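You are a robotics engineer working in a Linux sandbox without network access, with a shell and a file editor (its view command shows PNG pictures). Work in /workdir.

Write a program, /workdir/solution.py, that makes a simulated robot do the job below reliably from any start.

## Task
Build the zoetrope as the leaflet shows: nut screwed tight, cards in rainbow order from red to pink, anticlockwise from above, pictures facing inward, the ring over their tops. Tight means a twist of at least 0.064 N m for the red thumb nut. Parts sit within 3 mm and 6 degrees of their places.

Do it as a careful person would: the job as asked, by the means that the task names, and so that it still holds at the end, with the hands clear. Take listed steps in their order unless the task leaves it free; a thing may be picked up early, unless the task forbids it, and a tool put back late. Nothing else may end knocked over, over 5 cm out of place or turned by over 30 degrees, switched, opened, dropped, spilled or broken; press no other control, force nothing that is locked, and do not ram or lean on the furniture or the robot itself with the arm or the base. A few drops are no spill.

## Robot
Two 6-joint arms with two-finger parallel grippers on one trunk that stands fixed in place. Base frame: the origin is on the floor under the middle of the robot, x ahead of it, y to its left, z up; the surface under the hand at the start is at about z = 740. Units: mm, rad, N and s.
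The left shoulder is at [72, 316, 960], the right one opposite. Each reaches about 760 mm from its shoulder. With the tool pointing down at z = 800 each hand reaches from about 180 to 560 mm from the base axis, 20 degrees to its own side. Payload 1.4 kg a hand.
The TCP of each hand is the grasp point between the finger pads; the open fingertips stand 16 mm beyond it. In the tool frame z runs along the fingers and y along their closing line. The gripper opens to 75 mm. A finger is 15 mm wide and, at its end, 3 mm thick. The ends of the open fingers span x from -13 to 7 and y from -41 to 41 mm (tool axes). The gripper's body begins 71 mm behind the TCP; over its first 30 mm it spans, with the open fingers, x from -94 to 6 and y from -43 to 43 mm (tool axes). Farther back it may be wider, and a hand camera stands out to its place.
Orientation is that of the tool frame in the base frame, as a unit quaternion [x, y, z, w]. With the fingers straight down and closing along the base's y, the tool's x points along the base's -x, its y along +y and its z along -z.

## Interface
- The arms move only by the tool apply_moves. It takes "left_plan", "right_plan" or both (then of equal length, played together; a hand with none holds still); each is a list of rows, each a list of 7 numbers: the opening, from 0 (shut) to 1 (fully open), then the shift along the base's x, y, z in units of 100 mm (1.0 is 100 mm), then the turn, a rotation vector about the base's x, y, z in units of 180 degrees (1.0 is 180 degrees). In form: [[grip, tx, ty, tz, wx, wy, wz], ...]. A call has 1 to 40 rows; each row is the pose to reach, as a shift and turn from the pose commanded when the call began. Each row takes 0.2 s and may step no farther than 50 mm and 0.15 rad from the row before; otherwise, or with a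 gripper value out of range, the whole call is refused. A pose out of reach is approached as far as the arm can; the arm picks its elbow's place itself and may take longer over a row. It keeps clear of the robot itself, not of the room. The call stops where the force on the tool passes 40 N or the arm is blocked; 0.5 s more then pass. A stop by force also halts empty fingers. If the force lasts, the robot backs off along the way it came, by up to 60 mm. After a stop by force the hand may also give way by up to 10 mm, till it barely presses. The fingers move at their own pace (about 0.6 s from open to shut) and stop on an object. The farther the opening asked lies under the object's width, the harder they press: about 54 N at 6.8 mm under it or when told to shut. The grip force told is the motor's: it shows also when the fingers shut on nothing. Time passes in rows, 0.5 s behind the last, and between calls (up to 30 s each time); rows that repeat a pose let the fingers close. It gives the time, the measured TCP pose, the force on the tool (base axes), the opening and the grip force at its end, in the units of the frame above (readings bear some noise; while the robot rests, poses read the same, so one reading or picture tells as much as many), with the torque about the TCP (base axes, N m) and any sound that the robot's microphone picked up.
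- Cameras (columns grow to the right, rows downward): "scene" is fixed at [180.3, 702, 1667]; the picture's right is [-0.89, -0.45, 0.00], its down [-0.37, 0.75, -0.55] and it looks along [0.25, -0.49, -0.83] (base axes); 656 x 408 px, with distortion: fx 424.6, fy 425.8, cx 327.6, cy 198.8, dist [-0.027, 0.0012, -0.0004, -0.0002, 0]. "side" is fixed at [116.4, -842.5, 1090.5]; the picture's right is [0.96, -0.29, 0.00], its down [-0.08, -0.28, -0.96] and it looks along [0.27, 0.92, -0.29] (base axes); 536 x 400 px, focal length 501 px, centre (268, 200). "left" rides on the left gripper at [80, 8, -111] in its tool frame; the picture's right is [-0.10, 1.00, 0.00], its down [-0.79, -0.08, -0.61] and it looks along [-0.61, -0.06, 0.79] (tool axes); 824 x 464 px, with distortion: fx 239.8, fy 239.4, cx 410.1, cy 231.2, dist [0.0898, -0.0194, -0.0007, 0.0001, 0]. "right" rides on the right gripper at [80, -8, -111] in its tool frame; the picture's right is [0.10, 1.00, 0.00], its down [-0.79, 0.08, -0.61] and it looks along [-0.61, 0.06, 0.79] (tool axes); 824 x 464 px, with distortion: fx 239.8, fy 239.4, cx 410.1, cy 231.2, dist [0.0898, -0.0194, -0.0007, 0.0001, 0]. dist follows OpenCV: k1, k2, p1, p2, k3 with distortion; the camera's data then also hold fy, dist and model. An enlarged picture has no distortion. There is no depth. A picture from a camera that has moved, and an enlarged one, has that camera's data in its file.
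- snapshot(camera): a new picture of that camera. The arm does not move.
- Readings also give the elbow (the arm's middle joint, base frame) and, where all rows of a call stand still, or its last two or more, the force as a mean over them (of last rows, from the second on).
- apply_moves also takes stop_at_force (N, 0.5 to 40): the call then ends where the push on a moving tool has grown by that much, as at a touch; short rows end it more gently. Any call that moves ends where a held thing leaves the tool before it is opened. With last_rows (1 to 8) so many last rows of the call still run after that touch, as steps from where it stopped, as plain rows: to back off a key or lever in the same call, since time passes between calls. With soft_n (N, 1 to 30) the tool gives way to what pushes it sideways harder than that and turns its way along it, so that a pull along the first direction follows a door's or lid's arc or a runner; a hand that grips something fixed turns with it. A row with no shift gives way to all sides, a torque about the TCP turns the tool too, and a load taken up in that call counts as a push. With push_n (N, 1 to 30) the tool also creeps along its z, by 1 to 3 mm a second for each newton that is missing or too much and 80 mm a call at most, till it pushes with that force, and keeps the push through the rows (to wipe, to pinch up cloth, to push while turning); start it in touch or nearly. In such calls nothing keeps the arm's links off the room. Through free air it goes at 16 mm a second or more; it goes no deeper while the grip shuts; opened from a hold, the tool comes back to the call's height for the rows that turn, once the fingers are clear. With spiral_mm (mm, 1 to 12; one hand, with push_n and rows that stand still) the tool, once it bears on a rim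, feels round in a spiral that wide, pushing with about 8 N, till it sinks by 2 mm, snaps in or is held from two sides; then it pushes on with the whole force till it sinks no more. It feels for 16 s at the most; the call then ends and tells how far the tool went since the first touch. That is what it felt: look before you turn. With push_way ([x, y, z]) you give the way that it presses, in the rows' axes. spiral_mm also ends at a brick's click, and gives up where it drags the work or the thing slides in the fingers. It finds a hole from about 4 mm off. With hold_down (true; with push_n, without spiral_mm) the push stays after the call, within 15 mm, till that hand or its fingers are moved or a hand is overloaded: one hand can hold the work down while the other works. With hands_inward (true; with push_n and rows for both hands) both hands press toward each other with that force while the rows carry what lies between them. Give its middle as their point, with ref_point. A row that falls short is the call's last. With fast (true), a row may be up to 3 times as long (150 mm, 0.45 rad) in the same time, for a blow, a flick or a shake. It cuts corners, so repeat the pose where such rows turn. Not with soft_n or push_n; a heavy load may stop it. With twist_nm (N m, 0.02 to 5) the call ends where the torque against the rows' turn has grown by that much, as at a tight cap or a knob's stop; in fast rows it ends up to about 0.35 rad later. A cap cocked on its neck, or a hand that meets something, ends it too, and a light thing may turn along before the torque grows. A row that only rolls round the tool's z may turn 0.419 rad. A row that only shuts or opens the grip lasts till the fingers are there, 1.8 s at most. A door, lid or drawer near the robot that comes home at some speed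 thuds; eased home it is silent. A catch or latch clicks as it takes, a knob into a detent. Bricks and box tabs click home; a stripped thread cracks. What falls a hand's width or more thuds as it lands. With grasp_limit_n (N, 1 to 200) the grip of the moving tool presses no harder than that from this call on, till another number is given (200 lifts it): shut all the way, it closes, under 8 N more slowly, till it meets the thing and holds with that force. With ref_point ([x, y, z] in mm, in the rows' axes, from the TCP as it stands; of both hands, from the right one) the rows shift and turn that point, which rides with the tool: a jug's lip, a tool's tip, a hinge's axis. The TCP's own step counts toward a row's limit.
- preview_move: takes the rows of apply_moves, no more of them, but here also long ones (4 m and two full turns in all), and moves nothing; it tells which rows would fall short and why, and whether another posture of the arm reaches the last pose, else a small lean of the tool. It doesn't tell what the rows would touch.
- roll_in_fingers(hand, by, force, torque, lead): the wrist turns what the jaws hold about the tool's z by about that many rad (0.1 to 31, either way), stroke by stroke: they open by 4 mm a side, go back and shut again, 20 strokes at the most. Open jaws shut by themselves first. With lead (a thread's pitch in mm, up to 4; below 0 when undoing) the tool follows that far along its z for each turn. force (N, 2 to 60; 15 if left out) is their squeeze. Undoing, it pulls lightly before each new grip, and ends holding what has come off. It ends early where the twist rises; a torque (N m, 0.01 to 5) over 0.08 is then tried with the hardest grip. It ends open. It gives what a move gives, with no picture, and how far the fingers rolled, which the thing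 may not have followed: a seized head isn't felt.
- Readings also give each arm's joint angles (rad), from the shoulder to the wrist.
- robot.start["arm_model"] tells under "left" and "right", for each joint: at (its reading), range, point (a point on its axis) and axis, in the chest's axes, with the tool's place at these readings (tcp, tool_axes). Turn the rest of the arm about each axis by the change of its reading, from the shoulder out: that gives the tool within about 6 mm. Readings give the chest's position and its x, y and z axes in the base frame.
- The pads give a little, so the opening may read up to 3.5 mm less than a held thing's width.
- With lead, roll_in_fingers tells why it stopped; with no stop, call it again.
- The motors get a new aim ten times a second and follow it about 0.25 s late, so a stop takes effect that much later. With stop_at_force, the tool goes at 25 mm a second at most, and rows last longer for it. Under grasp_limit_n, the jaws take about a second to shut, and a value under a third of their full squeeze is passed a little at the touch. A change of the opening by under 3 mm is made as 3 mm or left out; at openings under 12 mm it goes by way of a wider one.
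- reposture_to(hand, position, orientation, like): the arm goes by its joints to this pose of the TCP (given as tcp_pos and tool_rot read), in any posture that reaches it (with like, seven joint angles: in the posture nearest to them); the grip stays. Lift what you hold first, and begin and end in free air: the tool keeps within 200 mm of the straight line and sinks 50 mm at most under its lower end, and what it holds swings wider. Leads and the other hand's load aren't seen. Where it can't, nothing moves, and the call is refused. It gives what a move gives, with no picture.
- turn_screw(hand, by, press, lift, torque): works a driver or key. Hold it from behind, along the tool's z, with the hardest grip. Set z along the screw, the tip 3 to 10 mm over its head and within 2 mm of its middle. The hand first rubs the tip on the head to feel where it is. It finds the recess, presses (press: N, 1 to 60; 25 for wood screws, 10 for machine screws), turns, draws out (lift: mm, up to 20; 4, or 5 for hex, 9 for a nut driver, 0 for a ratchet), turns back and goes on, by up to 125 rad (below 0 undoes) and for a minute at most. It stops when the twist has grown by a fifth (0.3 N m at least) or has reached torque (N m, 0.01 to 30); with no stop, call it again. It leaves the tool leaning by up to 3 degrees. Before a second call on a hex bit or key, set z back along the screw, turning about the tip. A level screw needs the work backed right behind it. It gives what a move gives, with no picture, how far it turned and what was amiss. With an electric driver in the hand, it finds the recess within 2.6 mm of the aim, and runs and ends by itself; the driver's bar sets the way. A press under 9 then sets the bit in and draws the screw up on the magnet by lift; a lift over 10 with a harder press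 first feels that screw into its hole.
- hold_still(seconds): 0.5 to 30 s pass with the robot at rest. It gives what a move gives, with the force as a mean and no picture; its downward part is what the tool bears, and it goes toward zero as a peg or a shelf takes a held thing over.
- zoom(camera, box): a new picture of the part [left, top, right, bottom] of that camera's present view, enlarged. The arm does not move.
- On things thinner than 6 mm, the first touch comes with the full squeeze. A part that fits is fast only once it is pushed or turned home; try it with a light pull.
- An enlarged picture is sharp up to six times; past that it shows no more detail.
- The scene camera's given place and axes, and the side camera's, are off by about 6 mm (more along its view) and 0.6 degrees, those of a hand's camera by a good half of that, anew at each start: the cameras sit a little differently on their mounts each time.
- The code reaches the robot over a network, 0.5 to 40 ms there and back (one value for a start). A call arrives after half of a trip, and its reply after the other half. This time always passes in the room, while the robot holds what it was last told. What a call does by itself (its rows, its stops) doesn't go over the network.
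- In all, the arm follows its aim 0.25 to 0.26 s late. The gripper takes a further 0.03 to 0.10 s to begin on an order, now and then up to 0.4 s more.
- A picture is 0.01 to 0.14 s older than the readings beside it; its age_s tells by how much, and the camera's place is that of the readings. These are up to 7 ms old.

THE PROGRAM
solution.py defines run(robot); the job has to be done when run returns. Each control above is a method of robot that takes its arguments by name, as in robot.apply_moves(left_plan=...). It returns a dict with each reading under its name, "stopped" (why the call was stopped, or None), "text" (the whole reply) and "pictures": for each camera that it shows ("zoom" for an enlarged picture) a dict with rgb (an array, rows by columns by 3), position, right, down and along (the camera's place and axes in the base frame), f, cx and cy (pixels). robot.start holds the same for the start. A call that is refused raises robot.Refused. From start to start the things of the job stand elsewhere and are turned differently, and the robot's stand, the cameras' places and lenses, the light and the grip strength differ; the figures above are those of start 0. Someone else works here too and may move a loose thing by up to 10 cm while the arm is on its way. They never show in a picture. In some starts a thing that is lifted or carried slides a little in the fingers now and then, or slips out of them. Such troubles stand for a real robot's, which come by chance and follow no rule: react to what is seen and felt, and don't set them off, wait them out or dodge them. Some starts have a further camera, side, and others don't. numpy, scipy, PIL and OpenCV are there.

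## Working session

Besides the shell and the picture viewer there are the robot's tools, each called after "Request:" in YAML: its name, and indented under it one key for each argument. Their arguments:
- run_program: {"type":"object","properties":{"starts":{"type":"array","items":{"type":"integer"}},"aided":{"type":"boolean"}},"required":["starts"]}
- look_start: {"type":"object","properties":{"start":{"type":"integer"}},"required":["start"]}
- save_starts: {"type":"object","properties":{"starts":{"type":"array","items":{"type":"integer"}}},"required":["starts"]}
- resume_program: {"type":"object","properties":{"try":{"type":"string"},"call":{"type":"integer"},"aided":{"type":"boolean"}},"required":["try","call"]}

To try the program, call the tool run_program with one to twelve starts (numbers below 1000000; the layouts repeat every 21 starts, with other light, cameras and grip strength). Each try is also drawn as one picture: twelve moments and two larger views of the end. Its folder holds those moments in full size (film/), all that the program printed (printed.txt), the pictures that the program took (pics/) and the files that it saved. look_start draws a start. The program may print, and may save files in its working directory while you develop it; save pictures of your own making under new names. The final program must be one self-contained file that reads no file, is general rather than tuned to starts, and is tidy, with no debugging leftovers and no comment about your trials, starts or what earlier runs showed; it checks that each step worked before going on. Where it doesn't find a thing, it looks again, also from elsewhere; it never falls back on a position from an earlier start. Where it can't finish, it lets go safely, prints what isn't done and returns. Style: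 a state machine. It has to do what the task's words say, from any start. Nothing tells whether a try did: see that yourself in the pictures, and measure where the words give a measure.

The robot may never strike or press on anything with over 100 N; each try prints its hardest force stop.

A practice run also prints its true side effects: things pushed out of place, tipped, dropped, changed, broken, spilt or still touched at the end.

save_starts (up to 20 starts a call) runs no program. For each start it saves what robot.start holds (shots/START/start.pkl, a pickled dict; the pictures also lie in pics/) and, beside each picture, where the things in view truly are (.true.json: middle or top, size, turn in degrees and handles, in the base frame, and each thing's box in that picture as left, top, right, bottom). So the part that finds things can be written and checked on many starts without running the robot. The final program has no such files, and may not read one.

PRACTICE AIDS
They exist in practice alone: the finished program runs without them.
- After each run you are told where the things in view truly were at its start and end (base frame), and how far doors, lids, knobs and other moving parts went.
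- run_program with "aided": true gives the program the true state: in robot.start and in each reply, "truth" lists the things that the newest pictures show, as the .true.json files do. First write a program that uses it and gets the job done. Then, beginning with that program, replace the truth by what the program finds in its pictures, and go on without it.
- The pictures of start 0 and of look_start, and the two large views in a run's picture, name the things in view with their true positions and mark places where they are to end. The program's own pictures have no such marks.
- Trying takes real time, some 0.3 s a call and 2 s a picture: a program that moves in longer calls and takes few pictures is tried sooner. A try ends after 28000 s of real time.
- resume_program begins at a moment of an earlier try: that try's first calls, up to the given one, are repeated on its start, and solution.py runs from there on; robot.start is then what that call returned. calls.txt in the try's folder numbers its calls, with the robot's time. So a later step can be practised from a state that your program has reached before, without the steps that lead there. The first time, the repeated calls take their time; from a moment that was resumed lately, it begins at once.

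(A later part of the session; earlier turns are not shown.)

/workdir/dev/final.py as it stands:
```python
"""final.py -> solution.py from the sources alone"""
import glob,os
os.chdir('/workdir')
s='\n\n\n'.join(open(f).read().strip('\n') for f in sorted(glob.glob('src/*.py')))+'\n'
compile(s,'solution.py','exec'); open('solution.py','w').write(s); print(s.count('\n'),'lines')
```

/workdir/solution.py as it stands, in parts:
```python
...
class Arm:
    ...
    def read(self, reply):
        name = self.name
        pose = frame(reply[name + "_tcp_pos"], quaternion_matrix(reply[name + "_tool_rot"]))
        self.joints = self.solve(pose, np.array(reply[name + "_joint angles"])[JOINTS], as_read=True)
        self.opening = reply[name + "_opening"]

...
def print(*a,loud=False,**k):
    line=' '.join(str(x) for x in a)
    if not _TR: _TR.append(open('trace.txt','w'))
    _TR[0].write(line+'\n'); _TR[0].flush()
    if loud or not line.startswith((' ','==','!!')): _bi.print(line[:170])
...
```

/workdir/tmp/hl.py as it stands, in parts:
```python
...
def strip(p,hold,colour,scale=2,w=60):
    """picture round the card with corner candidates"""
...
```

```bash
cd /workdir && sed -n 1,320p src/60_job.py
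```

```text
# ---------------------------------------------------------------- the job

STROKE = 104 * DEG
# Level offsets of further tries at a fit.
SEARCH = [(0, 0), (0, 0), (1.2, 0), (-1.2, 0), (0, 1.2), (0, -1.2), (2.2, 0), (-2.2, 0)]
# The share of the tool's offset from its aim that is still there after the next move.
STEADY_LAG = 0.6
TROUBLES_PER_PART = 8


class Job:
    """The state machine. Each state does one step, checks it and names the next state."""

    def __init__(self, robot):
        self.shop = Workshop([Arm(robot, "left"), Arm(robot, "right")])
        self.state, self.troubles = "survey", collections.Counter()
        self.arm, self.grasp, self.let_go, self.rack_place, self.homes = None, None, None, None, {}
        self.tight, self.centred = False, False

    def run(self):
        while self.state != "done":
            try:
                self.state = getattr(self, self.state)()
            except MISHAPS as trouble:
                print(f"{self.state}: {trouble}")
                self.troubles[len(self.shop.stack)] += 1
                self.state = "recover" if self.setbacks < TROUBLES_PER_PART else "give_up"

    @property
    def setbacks(self):
        """How many steps have failed with the stack as it is now."""
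        return self.troubles[len(self.shop.stack)]

    def due(self):
        """The state that the build has come to."""
        shop, count = self.shop, len(self.shop.stack)
        if not count:
            return "survey"
        if self.let_go:
            return "find_part"
        if shop.off_site() or shop.holder(shop.part("stand")):
            return "place_stand"
        if count < 5:
            return ("mount_collar", "mount_turntable", "mount_collar", "start_nut")[count - 1]
        if not self.tight:
            return "reach_nut"
        if shop.waiting_cards():
            return "take_card"
        if shop.loose("ring"):
            return "return_rack" if self.strayed_racks() and self.setbacks < 3 else "fit_ring"
        if not self.centred:
            return "lift_ring"
        return "return_rack" if self.strayed_racks() else "finish"

    # -- beginning, mishaps and end

    def survey(self):
        self.shop.survey((0, 7, -7, 4, -4, 10, -10, 2)[self.setbacks] * DEG)
        return "place_stand"

    def withdraw(self):
        """Notes what a hand has lost, and brings the hands out of touch."""
        for arm in self.shop.arms:
            if arm.load:
                arm.set_grip(0)
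                arm.load.move_to(arm.pose @ arm.hold)
                if not grips(arm, arm.load):
                    self.let_go, arm.load = arm.load, None
            if arm.way_out is not None:
                if not arm.load:
                    arm.set_grip(max(arm.grip, arm.opening + 12))
                arm.back_out()
                arm.way_out = None

    def recover(self):
        """Looks for what was missed, and after a second setback at everything."""
        shop = self.shop
        self.withdraw()
        if self.setbacks == 2 and shop.stack and not self.let_go:
            shop.unseen += [thing for thing in [shop.anchor] + shop.loose(*MOUNTING_TILTS) if not shop.holder(thing)]
        while shop.unseen:
            shop.find_again(shop.unseen.pop(0))
        return self.due()

    def find_part(self):
        """Looks for a part that has left the fingers: on its seat, in its rack, then on the table."""
        shop, thing = self.shop, self.let_go
        lost_at, self.arm = level(thing.pose, TABLE), shop.free_arm(shop.axis(0))
        if thing.name != "stand":
            shop.view(self.arm, self.arm.bearing(shop.axis(0)) + 4 * DEG * (-1) ** self.setbacks,
                      self.arm.distance(shop.axis(0)) - 40, 935, 5 * DEG)
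        if thing.name == "stand" or not self.take_in(thing):
            if thing.colour:
                self.find_card(thing)
            else:
                thing.move_to(lost_at)
                shop.find_again(thing)
        self.let_go = None
        return self.due()

    def find_card(self, card):
        shop = self.shop
        card.pose = self.rack_place[0].pose @ self.rack_place[1]
        grasps = shop.card_grasps(card)
        if grasps:
            shop.travel(grasps[0].arm, grasps[0].stations(card.pose)[0], grasps[0].opening)
        if not grasps or shop.standing_card(grasps[0].arm, card, *IN_RACK) is None:
            raise Trouble(f"the {card.label} stands neither in its slot nor in its rack")
        card.join(*self.rack_place)

    def check_part(self):
        if not self.take_in(self.let_go):
            raise Trouble(f"the {self.let_go.label} is not on its seat")
        self.let_go = None
        return self.due()

    def take_in(self, thing):
        """Adds a part to the stack if it is next in turn and is seen on its seat. Tells whether it was."""
        shop, count = self.shop, len(self.shop.stack)
        if thing.colour:
            return self.card_stands(thing)
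        if thing.name == "ring":
            return not shop.waiting_cards() and self.ring_lies()
        if thing.name != ("collar", "turntable", "collar", "nut")[count - 1]:
            return False
        if thing.name != "turntable":
            shop.look_at_stack(self.arm)
        seat = SPINDLE_SEATS[count - 1]
        height = self.height_on_spindle(thing, seat + 7 * (thing.name == "nut"))
        if height is None or (abs(height - seat) > 7 and thing.name != "nut"):
            return False
        thing.join(shop.part("stand"), frame((height if thing.name == "nut" else seat) * UP))
        return True

    def height_on_spindle(self, thing, guess):
        """The height over the table at which a part is seen on the spindle, or None."""
        thing.pose, slack = upright(*self.shop.axis(guess)), 0.3 + thing.kind.outer / 40
        fit = Fit(self.shop.close_up(self.arm, thing), thing.pose, thing.kind.outlines,
                  (slack, slack, 6, 0.002, 0.002, 1e-4), 5, 0.006)
        return guess + fit.step[2] if fit.share > 0.35 else None

    def give_up(self):
        print(f"Not done: the step '{self.due()}' and those after it.")
        for action in (self.withdraw, self.shop.set_aside, self.clear_hands):
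            try:
                action()
            except MISHAPS as trouble:
                print(f"give_up: {trouble}")
        return "done"

    def clear_hands(self):
        for arm in self.shop.arms:
            self.shop.park(arm)

    def finish(self):
        self.clear_hands()
        print("The zoetrope is built.")
        return "done"

    # -- stand, collars and turntable

    def place_stand(self):
        """Carries the stand to a site that both hands reach."""
        shop, stand = self.shop, self.shop.part("stand")
        shop.set_aside(stand)
        if not shop.holder(stand):
            shop.choose_site()
            for thing in shop.loose(*MOUNTING_TILTS):
                for _ in range(3):
                    if apart(thing.place, shop.site) < thing.kind.outer + stand.kind.outer + 16:
                        shop.bring(thing)
            if not shop.off_site():
                return self.due()
            grasp = shop.reaching(shop.takings(stand, stand.resting), shop.site, 20, shop.obstacles(shop.stack))
            if not grasp:
                raise Trouble("no hand can carry the stand")
            shop.pick(grasp)
        shop.put(shop.holder(stand), shop.site)
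        if shop.off_site():
            raise Trouble("the stand is not at its site")
        return self.due()

    def mount_collar(self):
        return self.slide_on(self.shop.loose("collar")[0])

    def mount_turntable(self):
        """Parts that the turntable would hinder the hands from taking are moved before it goes on."""
        shop, turntable = self.shop, self.shop.part("turntable")
        if not shop.holder(turntable):
            shop.set_aside()
            for thing in shop.loose("collar", "nut", "ring"):
                if apart(thing.place, shop.axis(0)) < thing.kind.outer + 170:
                    shop.prepare(thing)
        return self.slide_on(turntable)

    def approach(self, thing, seat, height):
        """Fetches a part and brings it over the spindle, turned so that the hand can take it down. Returns that turn."""
        shop = self.shop
        self.arm = arm = shop.fetch(thing)
        pose = shop.setting(arm, thing, arm.hold, shop.axis(seat), height - seat, shop.obstacles(shop.stack))
        if pose is None:
            shop.set_aside()
            raise Trouble(f"the {thing.label} does not reach its seat as it is held")
        shop.travel(arm, raised(pose, height - seat) @ inverse(arm.hold))
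        return heading(pose[:3, 0])

    def hover(self, yaw, height, offset):
        """Centres the load over the spindle at a height, by looks at both."""
        shop, arm = self.shop, self.arm
        hiding = arm.load.name == "turntable"
        if hiding:
            self.look_past_load(yaw)
        for _ in range(5):
            shop.look_at_load(arm)
            (shop.peek if hiding else shop.confirm)(arm, shop.anchor)
            pose = upright(*(shop.axis(height) + (*offset, 0)), yaw)
            miss = difference(arm.pose @ arm.hold, pose)
            if math.hypot(*miss[:2]) < 0.5 and abs(miss[2]) < 2:
                break
            arm.settle(pose @ inverse(arm.hold), 0.5)
        arm.way_out = raised(arm.aimed, 5)

    def look_past_load(self, yaw):
        """Takes the load aside for a look at the stand, and back over it."""
        shop, arm = self.shop, self.arm
        shop.look_at_load(arm)
        aside = min((raised(arm.aimed, 8) @ frame((0, side, 0)) for side in (-110, 110)),
                    key=lambda pose: arm.distance(pose[:3, 3]))
        shop.travel(arm, arm.tool(arm.within_reach(aside, arm.aim)))
        shop.look_at_stack(arm)
        shop.travel(arm, upright(*shop.axis(SPINDLE_TIP + 13), yaw) @ inverse(arm.hold))

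    def slide_on(self, thing):
        """Puts a collar or the turntable on the spindle and lets it down to its seat."""
        seat = SPINDLE_SEATS[len(self.shop.stack) - 1]
        yaw = self.approach(thing, seat, SPINDLE_TIP + 13)
        for offset in SEARCH:
            self.hover(yaw, SPINDLE_TIP + 5, offset)
            if self.let_down(seat + 3):
                return self.leave_load()
            self.arm.back_out(6.0)
        raise Trouble(f"the {thing.label} does not go onto the spindle")

    def let_down(self, height):
        """Lowers the load along the spindle in growing steps. Tells whether nothing held it up."""
        arm, free = self.arm, self.arm.held_up
        for step in (12, 6, 12, 25, 25, 25):
            rest = (arm.pose @ arm.hold)[2, 3] - self.shop.axis(height)[2]
            if rest > 1.5:
                arm.move_by(-min(step, rest) * UP, 4.0 if step < 20 else 8.0)
            if arm.held_up - free > 4.5:
                return rest - min(step, rest) + arm.held_up - free < 5
        return True

    def leave_load(self):
        self.let_go = self.arm.load
        self.shop.release(self.arm)
        return "check_part"

    # -- the nut

    def start_nut(self):
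        """Presses the nut on the spindle's tip and turns it, until a light pull shows that the thread has taken."""
        shop, nut = self.shop, self.shop.part("nut")
        self.arm = arm = shop.fetch(nut)
        yaw = arm.bearing(shop.axis(0)) - heading(-inverse(arm.hold)[:3, 0])
        shop.travel(arm, upright(*shop.axis(SPINDLE_TIP + 14), yaw + 60 * DEG) @ inverse(arm.hold))
        for offset in SEARCH:
            self.hover(yaw + 60 * DEG, SPINDLE_TIP + 3, offset)
            free = arm.held_up
            arm.move_by((shop.axis(SPINDLE_TIP - 7) - (arm.pose @ arm.hold)[:3, 3])[2] * UP, 2.5)
            arm.swivel(upright(*(arm.aimed @ arm.hold)[:3, 3], yaw), arm.hold, 60 * DEG, -STROKE, 0.11)
            arm.move_by(12 * UP, 3.0)
            if self.thread_holds(free):
                arm.move_by(-9 * UP, 3.0)
                arm.load = None
                nut.join(shop.part("stand"), frame((SPINDLE_TIP - 4) * UP))
                shop.look_at_stack(arm)
                return "tighten_nut"
        raise Trouble("the nut does not take the thread")

    def thread_holds(self, free):
        """Whether the nut is still down on the spindle after the pull, which may have raised the whole stack.

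        If that cannot be seen, it goes by whether the hand is drawn down.
        """
        shop, arm, nut = self.shop, self.arm, self.arm.load
        with contextlib.suppress(Trouble):
            shop.look_at_load(arm)
        picture = shop.close_up(arm, shop.part("turntable"))
        hanging = upright(*(nut.place - (SPINDLE_TIP - 2 - TURNTABLE_SEAT) * UP))
        fit = Fit(picture.screened_by([nut]), hanging, turntable_outlines, (4, 4, 6, 0.03, 0.03, 1e-4), 8)
        if fit.share < WELL_SEEN:
            return arm.held_up - free < -2.3
        return carry(inverse(fit.pose), nut.place)[2] < SPINDLE_TIP - 0.5 - TURNTABLE_SEAT

    def nut_height(self):
        shop, nut = self.shop, self.shop.part("nut")
        shop.look_at_stack(self.arm)
        height = self.height_on_spindle(nut, nut.place[2] - shop.axis(0)[2])
        if height is None:
            raise Trouble("the nut is not seen on the spindle")
        nut.join(shop.part("stand"), frame(height * UP))
        return height

    def reach_nut(self):
        """Brings the open fingers round the nut on the spindle."""
        shop, nut = self.shop, self.shop.part("nut")
        self.arm = arm = shop.nearest_arms(nut.place)[0]
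        shop.travel(arm, backed(pinch(nut.place + nut.kind.floor * UP, arm.bearing(nut.place), 0), nut), span(nut))
        self.nut_height()
        arm.way_out = arm.aimed
        arm.steer(pinch(nut.place + nut.kind.floor * UP, arm.bearing(nut.place), 0))
        return "tighten_nut"

    def stroke(self, angle):
        """Takes a new grip on the nut and turns it clockwise. Tells how much of the angle the twist cut off."""
        arm, nut = self.arm, self.shop.part("nut")
        axis, hold = upright(*nut.place, arm.bearing(nut.place)), inverse(pinch(nut.kind.floor * UP, 0, 0))
```

```bash
cd /workdir && sed -n 321,622p src/60_job.py
```

```text
        def roll(pose):
            return wrap(heading(-pose[:3, 0]) - arm.bearing(nut.place))

        arm.way_out = backed(arm.pose, nut)
        arm.set_grip(nut.kind.width + 10)
        arm.swivel(axis, hold, roll(arm.aimed), STROKE, 0.4, fast=True)
        arm.way_out = backed(arm.pose, nut)
        arm.set_grip(0, grasp_limit_n=15)
        self.shop.check_width(arm, nut)
        twist = {"twist_nm": 0.15} if angle > STROKE else {}
        stopped = arm.swivel(raised(axis, -3.5), hold, STROKE, STROKE - angle, 0.12, **twist)
        rest = roll(arm.pose) - (STROKE - angle)
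        arm.way_out = backed(arm.pose, nut)
        arm.set_grip(nut.kind.width + 10)
        return rest if stopped else 0.0

    def tighten_nut(self):
        """Screws the nut down until, twice running, it resists or turns the whole stand, and then a little farther.

        Either sign takes twice the twist that the task asks for.
        """
        turntable, signs = self.shop.part("turntable"), 0
        for _ in range(24):
            yaw = heading(turntable.pose[:3, 0])
            rest = self.stroke(2 * STROKE)
            seated = self.nut_height() < NUT_SEAT + 1
            followed = abs(wrap(yaw - heading(turntable.pose[:3, 0]), 45 * DEG)) > 4 * DEG
            signs = signs + 1 if seated and (followed or rest > (STROKE if signs else 0)) else 0
            if signs == 2:
                self.stroke(30 * DEG)
                self.tight = True
                self.shop.part("nut").join(self.shop.part("stand"), frame(NUT_SEAT * UP))
                self.arm.back_out()
                self.shop.look_at_stack(self.arm)
                return "take_card"
        raise Trouble("the nut does not come tight")

    # -- the cards

    def take_card(self):
        shop, cards = self.shop, self.shop.waiting_cards()
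        if shop.holder(cards[0]):
            return "regrip_card" if self.grasp.slipped or self.setbacks > 1 else "insert_card"
        choices = [shop.card_grasps(card) for card in cards]
        if not all(choices):
            return "haul_rack"
        if len(cards) == len(RAINBOW):
            shop.first_slot = 0
            shop.first_slot = max(range(8), key=lambda index: shop.served_in_a_row(choices, index * math.pi / 4))
        self.grasp = shop.serving(choices[0])
        if not self.grasp:
            return "spin_turntable"
        rack = cards[0].group[0]
        self.rack_place = rack, inverse(rack.pose) @ cards[0].pose
        shop.pick(self.grasp)
        return "insert_card"

    def regrip_card(self):
        arm = self.grasp.arm
        self.shop.regrip(self.grasp, self.shop.room_for_load(arm, arm.hold, self.grasp.hold))
        return "insert_card"

    def insert_card(self):
        """Brings the held card over its slot from outside and enters it."""
        shop, card = self.shop, self.shop.waiting_cards()[0]
        self.arm = arm = shop.holder(card)
        for offset in (0, 0, 0.6, -0.6, 1.2, -1.2):
            shop.travel(arm, card_tool(shop.mouth(card), arm.hold, 2.5, -25, 20, CARD_DIP))
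            self.look_at_card()
            arm.way_out = card_tool(shop.mouth(card), arm.hold, 2.5, 0, 12, CARD_DIP)
            arm.steer(arm.way_out, 6.0)
            if (self.aim_card(card, offset) and self.enter_slot(card)) or not self.lift_card():
                return "seat_card"
        raise Trouble(f"the {card.label} does not go into its slot")

    def look_at_card(self):
        """Measures the held card and the slots."""
        self.shop.look_at_load(self.arm)
        if self.grasp.slipped:
            raise Trouble(f"the {self.grasp.thing.label} has slid in the fingers")
        self.shop.look_at_stack(self.arm)

    def card_corners(self, card):
        """The lower corners of the held card in its slot's frame, that on the camera's side first."""
        near = math.copysign(CARD_SIZE[0] / 2, self.arm.hold[0, 0])
        return carry(inverse(self.shop.mouth(card)) @ self.arm.pose @ self.arm.hold, [(near, 0, 0), (-near, 0, 0)])

    def aim_card(self, card, offset):
        """Brings the card's lowest corner just over the slot, until a new look agrees. Tells whether it hangs free."""
        shop, arm = self.shop, self.arm
        for _ in range(6):
            arm.steer(card_tool(shop.mouth(card), arm.hold, 2.5, offset, 3.5, CARD_DIP))
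            if arm.held_up > 2.8:
                return False
            self.look_at_card()
            x, y, z = self.card_corners(card)[0]
            if abs(y - offset) < 0.35 and abs(CARD_SIZE[0] / 2 - abs(x) - 2.5) < 1.2 and abs(z - 3.5) < 1.5:
                break
        return True

    def enter_slot(self, card):
        """Dips the corner in, runs it against the slot's end, which gives way, and stands the card up there.

        Tells whether both corners are in.
        """
        shop, arm, turntable = self.shop, self.arm, self.shop.part("turntable")
        way, allowance = math.copysign(DEG, arm.hold[0, 0]), STEADY_LAG * (arm.aimed - arm.pose)[:3, 3] * (1, 1, 0)
        arm.move_by(-(self.card_corners(card)[0, 2] + 3.5) * UP, 2.0)
        steps = [(1.2, 0, -3.5, 8), (0, 0, -3.5, 8), (0, 1, -3.5, 8), (0, 1.5, -5, 6.3), (0, 2, -6.8, 4.5),
                 (0, 2.3, -8.4, 2.5), (0, 2.5, -10, 0.5)]
        poses = [card_tool(shop.mouth(card, spin * way), arm.hold, along, 0, height, dip * DEG)
                 for along, spin, height, dip in steps]
        arm.play(arm.following(shifted(pose, allowance) for pose in poses for _ in range(2)))
        turntable.move_to(turntable.pose @ upright(0, 0, 0, 2 * way))
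        depth = self.card_depth(card)
        if 4.7 < depth < 7:
            arm.move_by(-3 * UP, 2.0)
            depth = self.card_depth(card)
        return depth >= 7

    def card_depth(self, card):
        """How deep the higher corner of the held card is in its slot, and zero if the card is beside it or held up."""
        self.shop.look_at_stack(self.arm)
        x, y, z = self.card_corners(card).T
        return -z.max() if abs(x.mean()) < 4.5 and np.abs(y).max() < 2.2 and self.arm.held_up < 3.5 else 0.0

    def lift_card(self):
        """Lifts the card off its slot. Tells whether it came free: a stack that rises with it is set down again."""
        arm, down = self.arm, self.arm.aimed
        arm.way_out = raised(down, 24)
        arm.back_out(5.0)
        if self.shop.look(arm, self.shop.anchor):
            return True
        arm.move(down, 3.0)
        self.shop.look_at_stack(arm)
        return False

    def seat_card(self):
        """Pushes the entered card to the bottom and lets it go. One that binds in its slot is pushed with a new grip."""
        arm, card, free = self.arm, self.arm.load, False
        with contextlib.suppress(Trouble):
            for _ in range(3):
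                arm.move(card_tool(self.shop.mouth(card), arm.hold, 0, 0, -SLOT_DEPTH - 5, 0), 3.0)
                x, y, z = self.card_corners(card).T
                down = z.max() < 1.8 - SLOT_DEPTH and abs(x.mean()) < 5.5 and np.abs(y).max() < 2.5
                arm.move_by(4 * UP)
                free = not down and self.lift_card()
                if down or free:
                    break
                arm.set_grip(8)
                arm.set_grip(0)
        if free:
            raise Trouble(f"the {card.label} does not go to the bottom of its slot")
        return self.leave_load()

    def card_stands(self, card):
        """Adds a card to the stack if it is seen at the bottom of its slot. Tells whether it was."""
        shop = self.shop
        shop.look_at_stack(self.arm)
        seat = shop.slot_of(card) @ frame(-SLOT_DEPTH * UP)
        card.pose = shop.part("turntable").pose @ seat
        seen = shop.standing_card(self.arm, card, *IN_SLOT)
        if seen is None or seen[2, 3] - card.place[2] > 3.5:
            return False
        card.join(shop.part("turntable"), seat)
        return True

    def spin_turntable(self):
        """Turns the turntable by a standing card so that the next slots come within reach."""
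        shop, turntable = self.shop, self.shop.part("turntable")
        choices, spins = [shop.card_grasps(card) for card in shop.waiting_cards()[:4]], np.arange(-180, 181, 15) * DEG
        counts = [shop.served_in_a_row(choices, spin) for spin in spins]
        ranks = sorted(((min(counts[max(0, i - 1):i + 2]) + counts[i], -abs(spin), spin)
                        for i, spin in enumerate(spins) if counts[i]), reverse=True)
        handles = [grasp for card in shop.stack if card.colour for grasp in shop.card_grasps(card)]
        for share, (_, _, spin), grasp in itertools.product((1, 0.5), ranks, handles):
            in_tool = grasp.hold @ inverse(grasp.thing.pose) @ turntable.pose
            arc = [turntable.pose @ upright(0, 0, 0, angle) @ inverse(in_tool) for angle in np.linspace(0, share * spin, 8)]
            if shop.workable(grasp.arm, arc + [backed(arc[-1], grasp.thing)], 14, shop.obstacles(shop.stack)):
                self.spin_by(grasp, share * spin)
                return "take_card"
        raise Trouble("no card can turn the turntable")

    def spin_by(self, grasp, spin):
        shop, arm, card, turntable = self.shop, grasp.arm, grasp.thing, self.shop.part("turntable")
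        shop.close_on(grasp, 20)
        axis, arm.way_out = level(turntable.pose), None
        try:
            arm.swivel(axis, inverse(arm.aimed) @ axis, 0, spin, 0.07)
        finally:
            done = heading((arm.pose @ grasp.hold)[:3, 0]) - heading(card.pose[:3, 0])
            turntable.move_to(turntable.pose @ upright(0, 0, 0, done))
            arm.way_out = backed(arm.pose, card)
        arm.set_grip(span(card) - 4)
        arm.back_out()
        shop.look_at_stack(arm)

    # -- racks that are too far

    def haul_rack(self):
        shop = self.shop
        rack = next(card.group[0] for card in shop.waiting_cards() if not shop.card_grasps(card))
        if not shop.draw_rack(rack, self.homes.setdefault(rack, rack.pose)):
            shop.make_room(rack)
        elif not all(map(shop.card_grasps, rack.group[1:])):
            raise Trouble("the rack is still too far")
        return "take_card"

    def strayed_racks(self):
        """The racks that are far from their places, and that a push across their length brings nearer."""
        return [rack for rack, home in self.homes.items() if apart(rack.place, home[:3, 3]) > RACK_LEEWAY
                and abs(carry(inverse(rack.pose), home[:3, 3])[1]) > 10]

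    def return_rack(self):
        """Pushes an emptied rack back to where it stood."""
        shop, rack = self.shop, self.strayed_racks()[0]
        arm = shop.nearest_arms(rack.place)[0]
        push = next(shop.pushes(arm, rack.pose, self.homes[rack], shop.obstacles([rack]), PUSH_STARTS), None)
        if push is None:
            raise Trouble("the rack cannot be pushed back")
        shop.push(arm, rack, push)
        if rack in self.strayed_racks():
            raise Trouble("the rack is not back in its place")
        return self.due()

    # -- the ring

    def fit_ring(self):
        """Lowers the ring until it rests with the cards' tops in its groove, and shifts it until it is centred."""
        yaw, arm = self.approach(self.shop.part("ring"), RING_SEAT, CARD_TOP + 18), self.arm
        for offset in 2 * np.array(SEARCH):
            self.hover(yaw, CARD_TOP + 5, offset)
            self.touch_down()
            miss = self.ring_miss()
            if self.ring_is_down(miss):
                break
            arm.back_out(6.0)
        else:
            raise Trouble("the ring does not go over the cards")
        for _ in range(5):
            if miss is None or math.hypot(*miss[:2]) < 0.9:
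                break
            rested = shifted(arm.aimed, -miss * (1, 1, 0))
            arm.move(raised(rested, 7), 3.0)
            arm.move(rested, 2.0)
            miss = self.ring_miss()
        return self.leave_load()

    def touch_down(self):
        """Lowers the load until something holds it up, and leaves a light push on it."""
        arm = self.arm
        for step in (10, *[3] * 7):
            arm.move_by(-step * UP, 2.5)
            if arm.held_up > 4:
                return arm.move_by((arm.held_up - 2.5) * UP, 2.0)
        raise Trouble(f"nothing bears the {arm.load.label}")

    def ring_miss(self):
        """How far the resting ring is from its seat, or None.

        The nut's depth is taken from the ring's, which is better seen. The ring's axis counts
        down at the turntable, which rocks on the spindle while the hand bears on one side.
        """
        shop, ring, nut = self.shop, self.shop.part("ring"), self.shop.part("nut")
        shop.look_at_stack(self.arm)
        picture = shop.close_up(self.arm, ring)
        fit = Fit(picture, ring.pose, ring_outlines, (4, 4, 4, 0.03, 0.03, 1e-4), 4)
        if fit.share < WELL_SEEN:
            return None
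        ring.pose, height = fit.pose, fit.pose[2, 3] - shop.axis(RING_SEAT)[2]
        middle = Fit(picture.screened_by(shop.things, nut), raised(nut.pose, height), nut_outlines,
                     (5, 5, 1e-3, 1e-3, 1e-3, 1e-4), 5)
        return np.r_[carry(ring.pose, -60 * UP)[:2] - middle.pose[:2, 3], height]

    def ring_is_down(self, miss):
        return miss is not None and miss[2] < 4 and lean(self.shop.part("ring").pose) < 3 * DEG

    def ring_lies(self):
        """Adds the ring to the stack if it is seen on the cards, and notes whether it is centred. Tells whether it was seen."""
        ring, stand = self.shop.part("ring"), self.shop.part("stand")
        ring.pose = upright(*self.shop.axis(RING_SEAT))
        miss = self.ring_miss()
        if miss is not None:
            leeway = 1.6 + 0.2 * self.troubles[len(stand.group) + 1]
            self.centred = self.ring_is_down(miss) and math.hypot(*miss[:2]) < leeway
            ring.join(stand, inverse(stand.pose) @ ring.pose)
        return miss is not None

    def lift_ring(self):
        """Takes the ring off again, as it does not lie evenly."""
        shop, ring = self.shop, self.shop.part("ring")
        self.troubles[len(shop.stack)] += 1
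        grasp = next(shop.distinct_grasps(shop.nearest_arms(ring.place), ring, level(ring.pose), MOUNTING_TILTS["ring"],
                                          shop.obstacles(shop.stack)), None)
        if grasp is None or self.setbacks >= TROUBLES_PER_PART:
            raise Trouble("the ring does not lie evenly on the cards")
        shop.pick(grasp)
        return "fit_ring"


def run(robot):
    Job(robot).run()
```

```bash
cd /workdir && cat src/30_chart.py src/40_calibration.py
```

```text
# ---------------------------------------------------------------- finding things by colour

CELL = 3.0
GRID = np.stack(np.broadcast_arrays(np.arange(240, 830, CELL)[:, None], np.arange(-560, 800, CELL), TABLE + 8), -1)
# From logarithms of red, green and blue to a tone: red over green, green over blue, brightness.
TO_TONE = np.array([[1, -1, 0], [0, 1, -1], [1 / 3, 1 / 3, 1 / 3]]).T
# Tones of the materials against the table's: lower and upper bounds.
MATERIALS = {
    "table": ((-0.05, -0.09, -0.8), (0.06, 0.09, 0.5)),
    "wood": ((0.14, 0.10, -0.8), (0.42, 0.48, 0.6)),
    "brass": ((0.04, 0.42, -1.6), (0.42, 2.5, 0.6)),
    "red": ((0.55, -0.6, -1.6), (2.5, 0.2, 0.5)),
    "white": ((-0.2, -0.36, -0.6), (-0.05, -0.13, 0.9)),
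    "black": ((-0.25, -0.55, -3.0), (0.02, -0.12, -0.65)),
}


def table_tone(tones, start):
    """The commonest tone near a first guess."""
    centre = np.array(start[:2])
    for width in (0.15, 0.1, 0.06, 0.04, 0.03):
        weights = np.exp(-0.5 * ((tones[:, :2] - centre) ** 2).sum(1) / width ** 2) + 1e-12
        centre = weights @ tones[:, :2] / weights.sum()
    return np.r_[centre, np.percentile(tones[weights >= 0.5 * weights.max(), 2], 60)]


def is_made_of(material, tones):
    low, high = MATERIALS[material]
    return ((tones > low) & (tones < high)).all(-1)


def annulus(inner, outer):
    span = np.arange(-math.ceil(outer / CELL), math.ceil(outer / CELL) + 1) * CELL
    radii = np.hypot(span[:, None], span)
    return ((radii >= inner) & (radii <= outer)).astype(np.float32)


def peaks(score, least, spacing):
    """Places and heights of the highest separate peaks."""
    score, found = score.copy(), []
    while score.max() > least and len(found) < 6:
        place = GRID[np.unravel_index(score.argmax(), score.shape)]
        distances = np.linalg.norm(GRID - place, axis=-1)
        top = (distances < spacing / 2) & (score > 0.92 * score.max())
        found.append((GRID[top].mean(0), float(score.max())))
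        score[distances < spacing] = 0
    return found


class Chart:
    """A picture laid flat on the table, sorted by material."""

    def __init__(self, picture, height=0.0):
        colours, self.shown = picture.colours(GRID + height * UP)
        self.tones = colours @ TO_TONE
        middle = self.shown & (GRID[..., 0] > 320) & (GRID[..., 0] < 640)
        rays = picture.pose[:3, 3] - GRID
        self.steepness = (rays[..., 2] / np.linalg.norm(rays, axis=-1)) ** 4
        if middle.sum() > 300:
            picture.arm.table_tone = table_tone(self.tones[middle][::3], picture.arm.table_tone)
        self.tones -= picture.arm.table_tone

    def share(self, material, kernel):
        """The material's share under a kernel, and how much of the kernel is in view."""
        kernel = kernel / kernel.sum()
        matter = (is_made_of(material, self.tones) & self.shown).astype(np.float32)
        total, seen = (cv2.filter2D(m, -1, kernel, borderType=cv2.BORDER_CONSTANT)
                       for m in (matter, self.shown.astype(np.float32)))
        return total / np.maximum(seen, 0.05), seen

    def find(self, kind, least, bare=True):
        """Where a round thing lies, on the bare table or among others."""
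        material, inner, outer = kind.material, kind.inner, kind.outer
        inside, seen = self.share(material, annulus(inner, outer))
        around, around_seen = self.share("table", annulus(outer + 12, outer + 24))
        beyond = self.share(material, annulus(outer + 2, outer + 14))[0]
        score = (inside - beyond) * (np.clip(around / 0.6, 0, 1) ** 2 if bare else 1)
        score *= np.clip(seen / 0.7, 0, 1) * np.clip(around_seen / 0.5, 0, 1)
        return peaks(score, least, max(24.0, 1.5 * outer))


def table_room(pictures, things):
    """For each cell, how far it is from the table's edge and from whatever else is on it but the things."""
    charts = [Chart(picture, -8.0) for picture in pictures]
    weights = [chart.shown * chart.steepness for chart in charts]
    bare = sum(w * is_made_of("table", chart.tones) for w, chart in zip(weights, charts)) > 0.4 * sum(weights) + 1e-3
    bare = cv2.morphologyEx(bare.astype(np.uint8), cv2.MORPH_OPEN, np.ones((5, 5), np.uint8))
    _, labels, sizes, _ = cv2.connectedComponentsWithStats(bare)
    main = np.argwhere((sizes[:, cv2.CC_STAT_AREA] > 1500)[labels] & (bare > 0))
    top = cv2.fillConvexPoly(np.zeros_like(bare), cv2.convexHull(main[:, ::-1].astype(np.int32)), 1)
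    for thing in things:
        local = np.abs(carry(inverse(thing.pose), GRID)[..., :2])
        if thing.name == "rack":
            bare |= (local < np.array(RACK_SIZE[:2]) / 2 + 45).all(-1)
        else:
            bare |= np.linalg.norm(local, axis=-1) < thing.kind.outer + 25
    usable = cv2.morphologyEx(bare, cv2.MORPH_CLOSE, np.ones((9, 9), np.uint8)) & top
    return cv2.distanceTransform(np.pad(usable, 1), cv2.DIST_L2, 5)[1:-1, 1:-1] * CELL


# ---------------------------------------------------------------- telling the cards apart

# The cards in rainbow order, with their tones against white.
RAINBOW = {"red": (1.1, 0.13), "orange": (0.64, 1.07), "yellow": (0.21, 1.3), "green": (-0.59, 0.68),
           "teal": (-0.87, 0.0), "blue": (-0.3, -0.55), "purple": (0.5, -0.75), "pink": (0.5, -0.2)}
WHITE = np.array([-0.1, -0.22])
FACE = box_corners(np.arange(-15, 16, 3), (0,), np.arange(21, 80, 2))


def read_face(card, pictures, things):
    """A card's tone, and a number that is above zero if its picture faces its y."""
    readings, weights = [np.zeros(3)], [1e-9]
    for picture in pictures:
        colours, shown = picture.screened_by(things, card).colours(carry(card.pose, FACE))
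        if shown.mean() > 0.9:
            eye = carry(inverse(card.pose), picture.pose[:3, 3]) - FACE.mean(0)
            tones = (colours[shown] @ TO_TONE - picture.arm.table_tone)[:, :2] - WHITE
            strength = np.linalg.norm(tones, axis=1)
            pictured = np.median(strength) < 0.55 * np.percentile(strength, 96)
            side = np.sign(eye[1]) * (1 if pictured else -1)
            readings.append(np.r_[tones[strength >= np.percentile(strength, 93)].mean(0), side])
            weights.append((1e5 * abs(eye[1]) / np.linalg.norm(eye) ** 3) ** 3)
    reading = np.average(readings, 0, weights)
    return reading[:2], reading[2]


def name_cards(cards, pictures, things):
    """Gives each card its colour and turns its frame to its picture."""
    tones, sides = zip(*(read_face(card, pictures, things) for card in cards))
    misses = np.linalg.norm(np.array(tones)[:, None] - np.array(list(RAINBOW.values())), axis=-1)
    for index, choice in zip(*linear_sum_assignment(misses ** 2)):
        card, colour = cards[index], list(RAINBOW)[choice]
        if misses[index, choice] > 0.6 * np.linalg.norm(RAINBOW[colour]) or abs(sides[index]) < 0.3:
            raise Trouble(f"the {colour} card is not clearly seen")
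        card.colour, card.label = colour, colour + " card"
        card.pose = card.pose @ upright(0, 0, 0, 0 if sides[index] > 0 else math.pi)


def card_change(colour):
    """How the colour changes from a card to the pale things behind it."""
    change = np.linalg.solve(TO_TONE.T, np.r_[np.array([0.1, 0.15]) - RAINBOW[colour], 0])
    return 1.2 * change / np.linalg.norm(change)


# ---------------------------------------------------------------- a card seen edge on

CORNER_NOISE = 0.07 * DEG
# Either a card is where it was last seen, or it has slid: the share of its spread, and what counts against that.
STAYED_OR_SLID = ((0.2, 0.0), (1.0, 1.0))


def colour_steps(picture, pixels, change, width):
    """The sharp changes of colour in a strip along pixels half a pixel apart, and what speaks for each as its first edge."""
    across = (pixels[-1] - pixels[0])[::-1] * (1, -1) / math.dist(pixels[-1], pixels[0])
    strip = picture.sample(pixels[:, None] + np.outer(range(-width, width + 1, 2), across))
    profiles = np.log((strip[:, :-2] + strip[:, 1:-1] + strip[:, 2:]) / 3 + 25)
    sharp = (profiles[10:-6] - profiles[6:-10]) / 2 - (profiles[16:] - profiles[:-16]) / 8
    strength = np.sqrt(np.clip(sharp @ change, 0, None) * np.linalg.norm(sharp, axis=-1)).max(1)
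    distances = np.abs(np.arange(len(strength))[:, None] - np.arange(len(strength)))
    grain, passed = 1.7 * np.percentile(strength, 75) + 0.005, 0.0
    tops = np.flatnonzero((strength >= (strength * (distances < 8)).max(1)) & (strength > grain))
    for top in sorted(tops[np.argsort(-strength[tops])[:4]]):
        weight = np.clip(strength - 0.6 * strength[top], 0, None) * (distances[top] < 4)
        merit = min(20.0, 11 * math.log(strength[top] / grain))
        yield weight @ pixels[8:-8] / weight.sum(), merit - passed
        passed += max(0.0, merit - 7)


def card_corners(picture, in_camera, change):
    """Where the narrow side of a card may begin, may bend into the top, and the top may end: misses, slopes and merits."""
    side, half, top = math.copysign(1, inverse(in_camera)[0, 3]), CARD_SIZE[0] / 2, CARD_SIZE[2]
    runs = [([(half, 50), (half, 0), (half, -34)], change, 4),
            ([(half, top - 22), (half, top), (half - 14, top)], LIGHTER, 2),
            ([(16 - half, top), (-half, top), (-18 - half, top)], change, 6)]
    for run, *edge in runs:
        points = np.array([(side * x, 0, z) for x, z in run])
        start, corner, end = picture.pixels(carry(in_camera, points))
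        pixels = np.vstack([np.linspace(a, b, max(12, int(2 * math.dist(a, b))), endpoint=False)
                            for a, b in ((start, corner), (corner, end))])
        steps = colour_steps(picture, pixels, *edge) if picture.shows(carry(in_camera, points[1:2]), None)[0] else []
        yield [(*Sighting(picture, points[1:2], target[None], (end - start)[None] / math.dist(start, end))
                .linearised(in_camera), merit) for target, merit in steps]


def card_step(picture, pose, change, covariance):
    """The card's small motion in its plane, by the likeliest choice of corners. Any corner may be left out."""
    noise = (CORNER_NOISE * picture.focal[0]) ** 2 * np.eye(3)
    options = [[(0.0, np.zeros(6), 0.0), *corner] for corner in card_corners(picture, inverse(picture.pose) @ pose, change)]

    def judged(choice, share, doubt):
        misses, jacobian, merits = (np.vstack(part) for part in zip(*choice))
        spread = share ** 2 * jacobian @ covariance @ jacobian.T + noise
        pulls = np.linalg.solve(spread, misses)
        cost = doubt - merits.sum() + math.log(np.linalg.det(spread)) + 10 * math.log(1 + (misses * pulls).sum() / 9)
        return cost, -share ** 2 * covariance @ jacobian.T @ pulls[:, 0]

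    return min((judged(choice, *case) for choice in itertools.product(*options) for case in STAYED_OR_SLID),
               key=lambda verdict: verdict[0])[1]


def fit_card(picture, card, guesses, across, within, pivot):
    """The best fit of a card by its long edges and its corners.

    `across` is the spread of its shift across its plane and of its lean and turn, `within`
    that of its shift along its width and height and of its turn in its plane.
    """
    change, spread = card_change(card.colour), (1e-3, across[0], 1e-3, across[1], 1e-5, across[2])
    in_plane = np.linalg.inv(firmness((within[0], 1e-3, within[1], 1e-5, within[2], 1e-5), pivot))

    def fitted(guess):
        pose = Fit(picture, guess, card_outlines(change), spread, 5, 0.005, pivot=pivot).pose
        pose = pose @ nudge(card_step(picture, pose, change, in_plane))
        return Fit(picture, pose, card_outlines(change), spread, 2, 0.005, pivot=pivot)

    return best_fit(map(fitted, guesses))
# ---------------------------------------------------------------- calibration

# How far a single view may stray from the calibrated arm.
VIEW_SPREAD = np.r_[[0.7] * 3, [0.15 * DEG] * 3]
ROUND_PARTS = {"stand": 1, "turntable": 1, "ring": 1, "nut": 1, "collar": 2}


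class Adjustment:
    """Fits both arms' faults and the things' places on the table to many pictures at once."""

    def __init__(self, arms, pictures):
        self.arms, self.pictures = arms, pictures
        self.strays = np.zeros((len(pictures), 6))
        self.slopes = [self.fault_slopes(picture) for picture in pictures]

    @staticmethod
    def camera(picture, faults=None):
        return picture.arm.tool(picture.joints, faults) @ picture.arm.camera_in_tool(faults)

    def fault_slopes(self, picture):
        back, size = inverse(self.camera(picture)), FAULT_SPREAD * 0.01
        moved = [back @ self.camera(picture, picture.arm.faults + change) for change in np.diag(size)]
        return np.array([difference(np.eye(4), pose) for pose in moved]).T / size

    def relocate(self):
        for picture, stray in zip(self.pictures, self.strays):
            picture.locate()
            picture.pose = picture.pose @ nudge(stray)

    def improve(self, things, sightings, tolerance):
        """One step of robust least squares on sightings given as (picture, thing, sighting)."""
        count = len(FAULT_SPREAD)
        spread = np.r_[np.tile(FAULT_SPREAD, 2), np.tile(VIEW_SPREAD, len(self.pictures)),
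                       np.ravel([(100, 100, 0.1 if thing.name == "rack" else 1e-4) for thing in things])]
        state = np.r_[self.arms[0].faults, self.arms[1].faults, self.strays.ravel(), np.zeros(3 * len(things))]
        matrix, vector = np.diag(1 / spread ** 2), state / spread ** 2
        first_thing = 2 * count + self.strays.size
        for view, index, sighting in sightings:
            picture = self.pictures[view]
            in_camera = inverse(picture.pose) @ things[index].pose
            a, b = sighting.normal_equations(in_camera, tolerance)
            by_camera = -into_frame(in_camera)
            slopes = np.c_[by_camera @ self.slopes[view], by_camera, np.eye(6)[:, [0, 1, 5]]]
            terms = np.r_[self.arms.index(picture.arm) * count + np.arange(count),
                          2 * count + 6 * view + np.arange(6), first_thing + 3 * index + np.arange(3)]
            matrix[np.ix_(terms, terms)] += slopes.T @ a @ slopes
            vector[terms] += slopes.T @ b
        state = state - np.linalg.solve(matrix, vector)
        self.arms[0].faults, self.arms[1].faults = state[:count], state[count:2 * count]
        self.strays = state[2 * count:first_thing].reshape(-1, 6)
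        for thing, (x, y, yaw) in zip(things, state[first_thing:].reshape(-1, 3)):
            thing.pose = thing.pose @ upright(x, y, 0, yaw)
        self.relocate()

    def fit_edges(self, things, reaches):
        """Tells, for each thing, how many of its edge points were met."""
        for reach in reaches:
            sightings = []
            for (view, picture), (index, thing) in itertools.product(enumerate(self.pictures), enumerate(things)):
                sighting = Sighting.of_edges(picture, inverse(picture.pose) @ thing.pose, thing.kind.outlines, reach)
                if len(sighting.points) >= max(6, 0.4 * sighting.expected):
                    sightings.append((view, index, sighting))
            for tolerance in (reach / 1.5, reach / 3):
                self.improve(things, sightings, tolerance)
        hits = np.zeros(len(things))
        for view, index, sighting in sightings:
            hits[index] += sighting.hits(inverse(self.pictures[view].pose) @ things[index].pose, 1.0)
        return hits


def clusters(spots, radius):
    """Middles and weights of the groups among (place, score) pairs, the best first."""
    spots, groups = list(spots), []
    while spots:
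        places, weights = np.array([p for p, _ in spots]), np.array([s for _, s in spots]) ** 3
        near = np.linalg.norm(places[:, None] - places, axis=-1) < radius
        members = near[np.argmax(near @ weights)]
        groups.append((np.average(places[members], 0, weights[members]), weights[members].sum()))
        spots = [spot for spot, taken in zip(spots, members) if not taken]
    return groups


def find_racks(charts, stand):
    """The long wooden bars."""
    weights = [chart.shown * chart.steepness for chart in charts]
    votes = [is_made_of("wood", chart.tones) * 1.0 - is_made_of("table", chart.tones) for chart in charts]
    evidence = (sum(w * v for w, v in zip(weights, votes)) / (sum(weights) + 0.05)).astype(np.float32)
    evidence[np.linalg.norm(GRID - stand.place, axis=-1) < 75] = -1
    span = np.arange(-54, 55) * CELL
    angles, scores = np.arange(0, 180, 3) * DEG, []
    for angle in angles:
        along = np.abs(span[:, None] * math.cos(angle) + span * math.sin(angle))
        across = np.abs(span * math.cos(angle) - span[:, None] * math.sin(angle))
        inside, rim = (along < 135) & (across < 25), (along < 155) & (across < 40)
        kernel = (inside * 2.0 - rim) / inside.sum()
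        scores.append(cv2.filter2D(evidence, -1, kernel.astype(np.float32), borderType=cv2.BORDER_CONSTANT))
    best, turned = np.max(scores, 0), np.argmax(scores, 0)
    racks = []
    while len(racks) < 2 and best.max() > 0.5:
        index = np.unravel_index(best.argmax(), best.shape)
        racks.append(Thing("rack", upright(*GRID[index][:2], TABLE, angles[turned[index]])))
        local = np.abs(carry(inverse(racks[-1].pose), GRID))
        best[(local[..., 0] < 220) & (local[..., 1] < 50)] = 0
    return racks


def calibrate(arms, pictures):
    """Calibrates both arms on the things that the pictures show, and returns those things."""
    adjustment = Adjustment(arms, pictures)
    charts = [Chart(picture) for picture in pictures]
    things, sightings = [], []
    for name in ("stand", "turntable", "ring", "nut"):
        spots = [(view, *spot) for view, chart in enumerate(charts) for spot in chart.find(KINDS[name], 0.4)[:1]]
        for middle, _ in clusters([spot[1:] for spot in spots], 90)[:1]:
            sightings += [(view, len(things), Sighting.of_middle(pictures[view], pictures[view].pixel_of(place)))
                          for view, place, _ in spots if apart(place, middle) < 130]
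            things.append(Thing(name, upright(*middle[:2])))
    for tolerance in (40, 25, 15, 10, 7, 5, 4):
        adjustment.improve(things, sightings, tolerance)
    adjustment.fit_edges(things, (14, 9, 6))
    charts, things = [Chart(picture) for picture in pictures], []
    for name, count in ROUND_PARTS.items():
        spots = [spot for chart in charts for spot in chart.find(KINDS[name], 0.55)]
        things += [Thing(name, upright(*middle[:2])) for middle, _ in clusters(spots, 20)[:count]]
    if things and things[0].name == "stand":
        things += find_racks(charts, things[0])
    hits = adjustment.fit_edges(things, (8, 5, 3, 2))
    for arm in arms:
        arm.note_pitch()
    return [thing for thing, count in zip(things, hits) if count >= 12]


def calibrate_fingers(arm, picture):
    """Finds where the camera sits against the fingers."""
    fit = Fit(picture, np.eye(4), finger_outlines(picture.opening), [3.0] * 3 + [1e-4] * 3, 6, None,
              arm.camera_in_tool())
    if fit.share > 0.4:
        arm.camera_shift = arm.camera_shift - fit.pose[:3, 3]
```

```bash
cd /workdir && python3 dev/final.py && cat > tmp/unused.py <<'EOF'
import ast,re,collections
s=open('/workdir/solution.py').read(); t=ast.parse(s)
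names=collections.Counter()
for n in ast.walk(t):
    if isinstance(n,ast.Name) and isinstance(n.ctx,ast.Load): names[n.id]+=1
    if isinstance(n,ast.Attribute) and isinstance(n.ctx,ast.Load): names[n.attr]+=1
    if isinstance(n,ast.Constant) and isinstance(n.value,str) and re.fullmatch(r'\w+',n.value): names[n.value]+=1
for n in ast.walk(t):
    if isinstance(n,(ast.FunctionDef,ast.ClassDef)) and not names[n.name] and not n.name.startswith('__'): print('unused def',n.name,n.lineno)
    if isinstance(n,ast.Name) and isinstance(n.ctx,ast.Store) and not names[n.id] and n.id!='_': print('unused name',n.id,n.lineno)
    if isinstance(n,ast.Attribute) and isinstance(n.ctx,ast.Store) and not names[n.attr]: print('unused attr',n.attr,n.lineno)
    if isinstance(n,ast.alias) and not names[n.asname or n.name]: print('unused import',n.name)
    if isinstance(n,ast.FunctionDef):
        loads={m.id for m in ast.walk(n) if isinstance(m,ast.Name) and isinstance(m.ctx,ast.Load)}
        for a in n.args.args:
            if a.arg not in loads and a.arg not in('self','cls'): print('unused arg',n.name,a.arg)
        for m in ast.walk(n):
            if isinstance(m,ast.Name) and isinstance(m.ctx,ast.Store) and m.id not in loads and m.id!='_': print('unused local',n.name,m.id)
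for i,l in enumerate(s.split('\n'),1):
    if len(l)>120: print(i,len(l),l.strip()[:70])
EOF
python3 tmp/unused.py; python3 -m pyflakes solution.py 2>&1 | head
```

```text
2759 lines
unused def circle 616
unused def on_table 539
267 121 """Readings short of the joints' stops, which elbow and wrist meet the
1064 125 """The sharp changes of colour in a strip along pixels half a pixel ap
1081 123 """Where the narrow side of a card may begin, may bend into the top, a
1099 124 options = [[(0.0, np.zeros(6), 0.0), *corner] for corner in card_corne
1338 122 poses, across = [arm.tool(joints) for joints in arm.through(stations, 
1343 121 ends, ways = [(pose[:3, 3], room(solids, pose) - 2) for solids, pose i
1345 122 heights = [pose[2, 3] + far * max(0, CRUISING_HEIGHT - self.headroom(b
1394 122 pictures.append(self.view(arm, arm.bearing(rack.place) + aside, arm.di
1545 126 self.confirm(arm, next(base for base in thing.group if base.name in ("
1716 128 """Goes to a thing, looks until it is right over it and shuts the fing
1821 125 path = arm.following(shifted(tool, share * shift) for share in np.lins
1952 123 return (3 * max(0, left.distance(place) - 420) + 50 * max(0, left.dist
1956 123 self.site = min((place for place in self.places(70, 2) if 370 < place[
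2023 121 halfway = sorted((place for place in places if remoteness(place) < rem
2034 126 for length, aside in itertools.product(range(30, 150, 15) if thing.nam
2091 126 now, later = self.obstacles(rack.group), np.vstack([self.obstacles([ra
2108 123 """Hauls a rack by the card that has to lean least, to where all its c
2334 121 """Fetches a part and brings it over the spindle, turned so that the h
2596 121 """Pushes the entered card to the bottom and lets it go. One that bind
2635 124 arc = [turntable.pose @ upright(0, 0, 0, angle) @ inverse(in_tool) for
2736 128 """Adds the ring to the stack if it is seen on the cards, and notes wh
python3.13: No module named pyflakes
```

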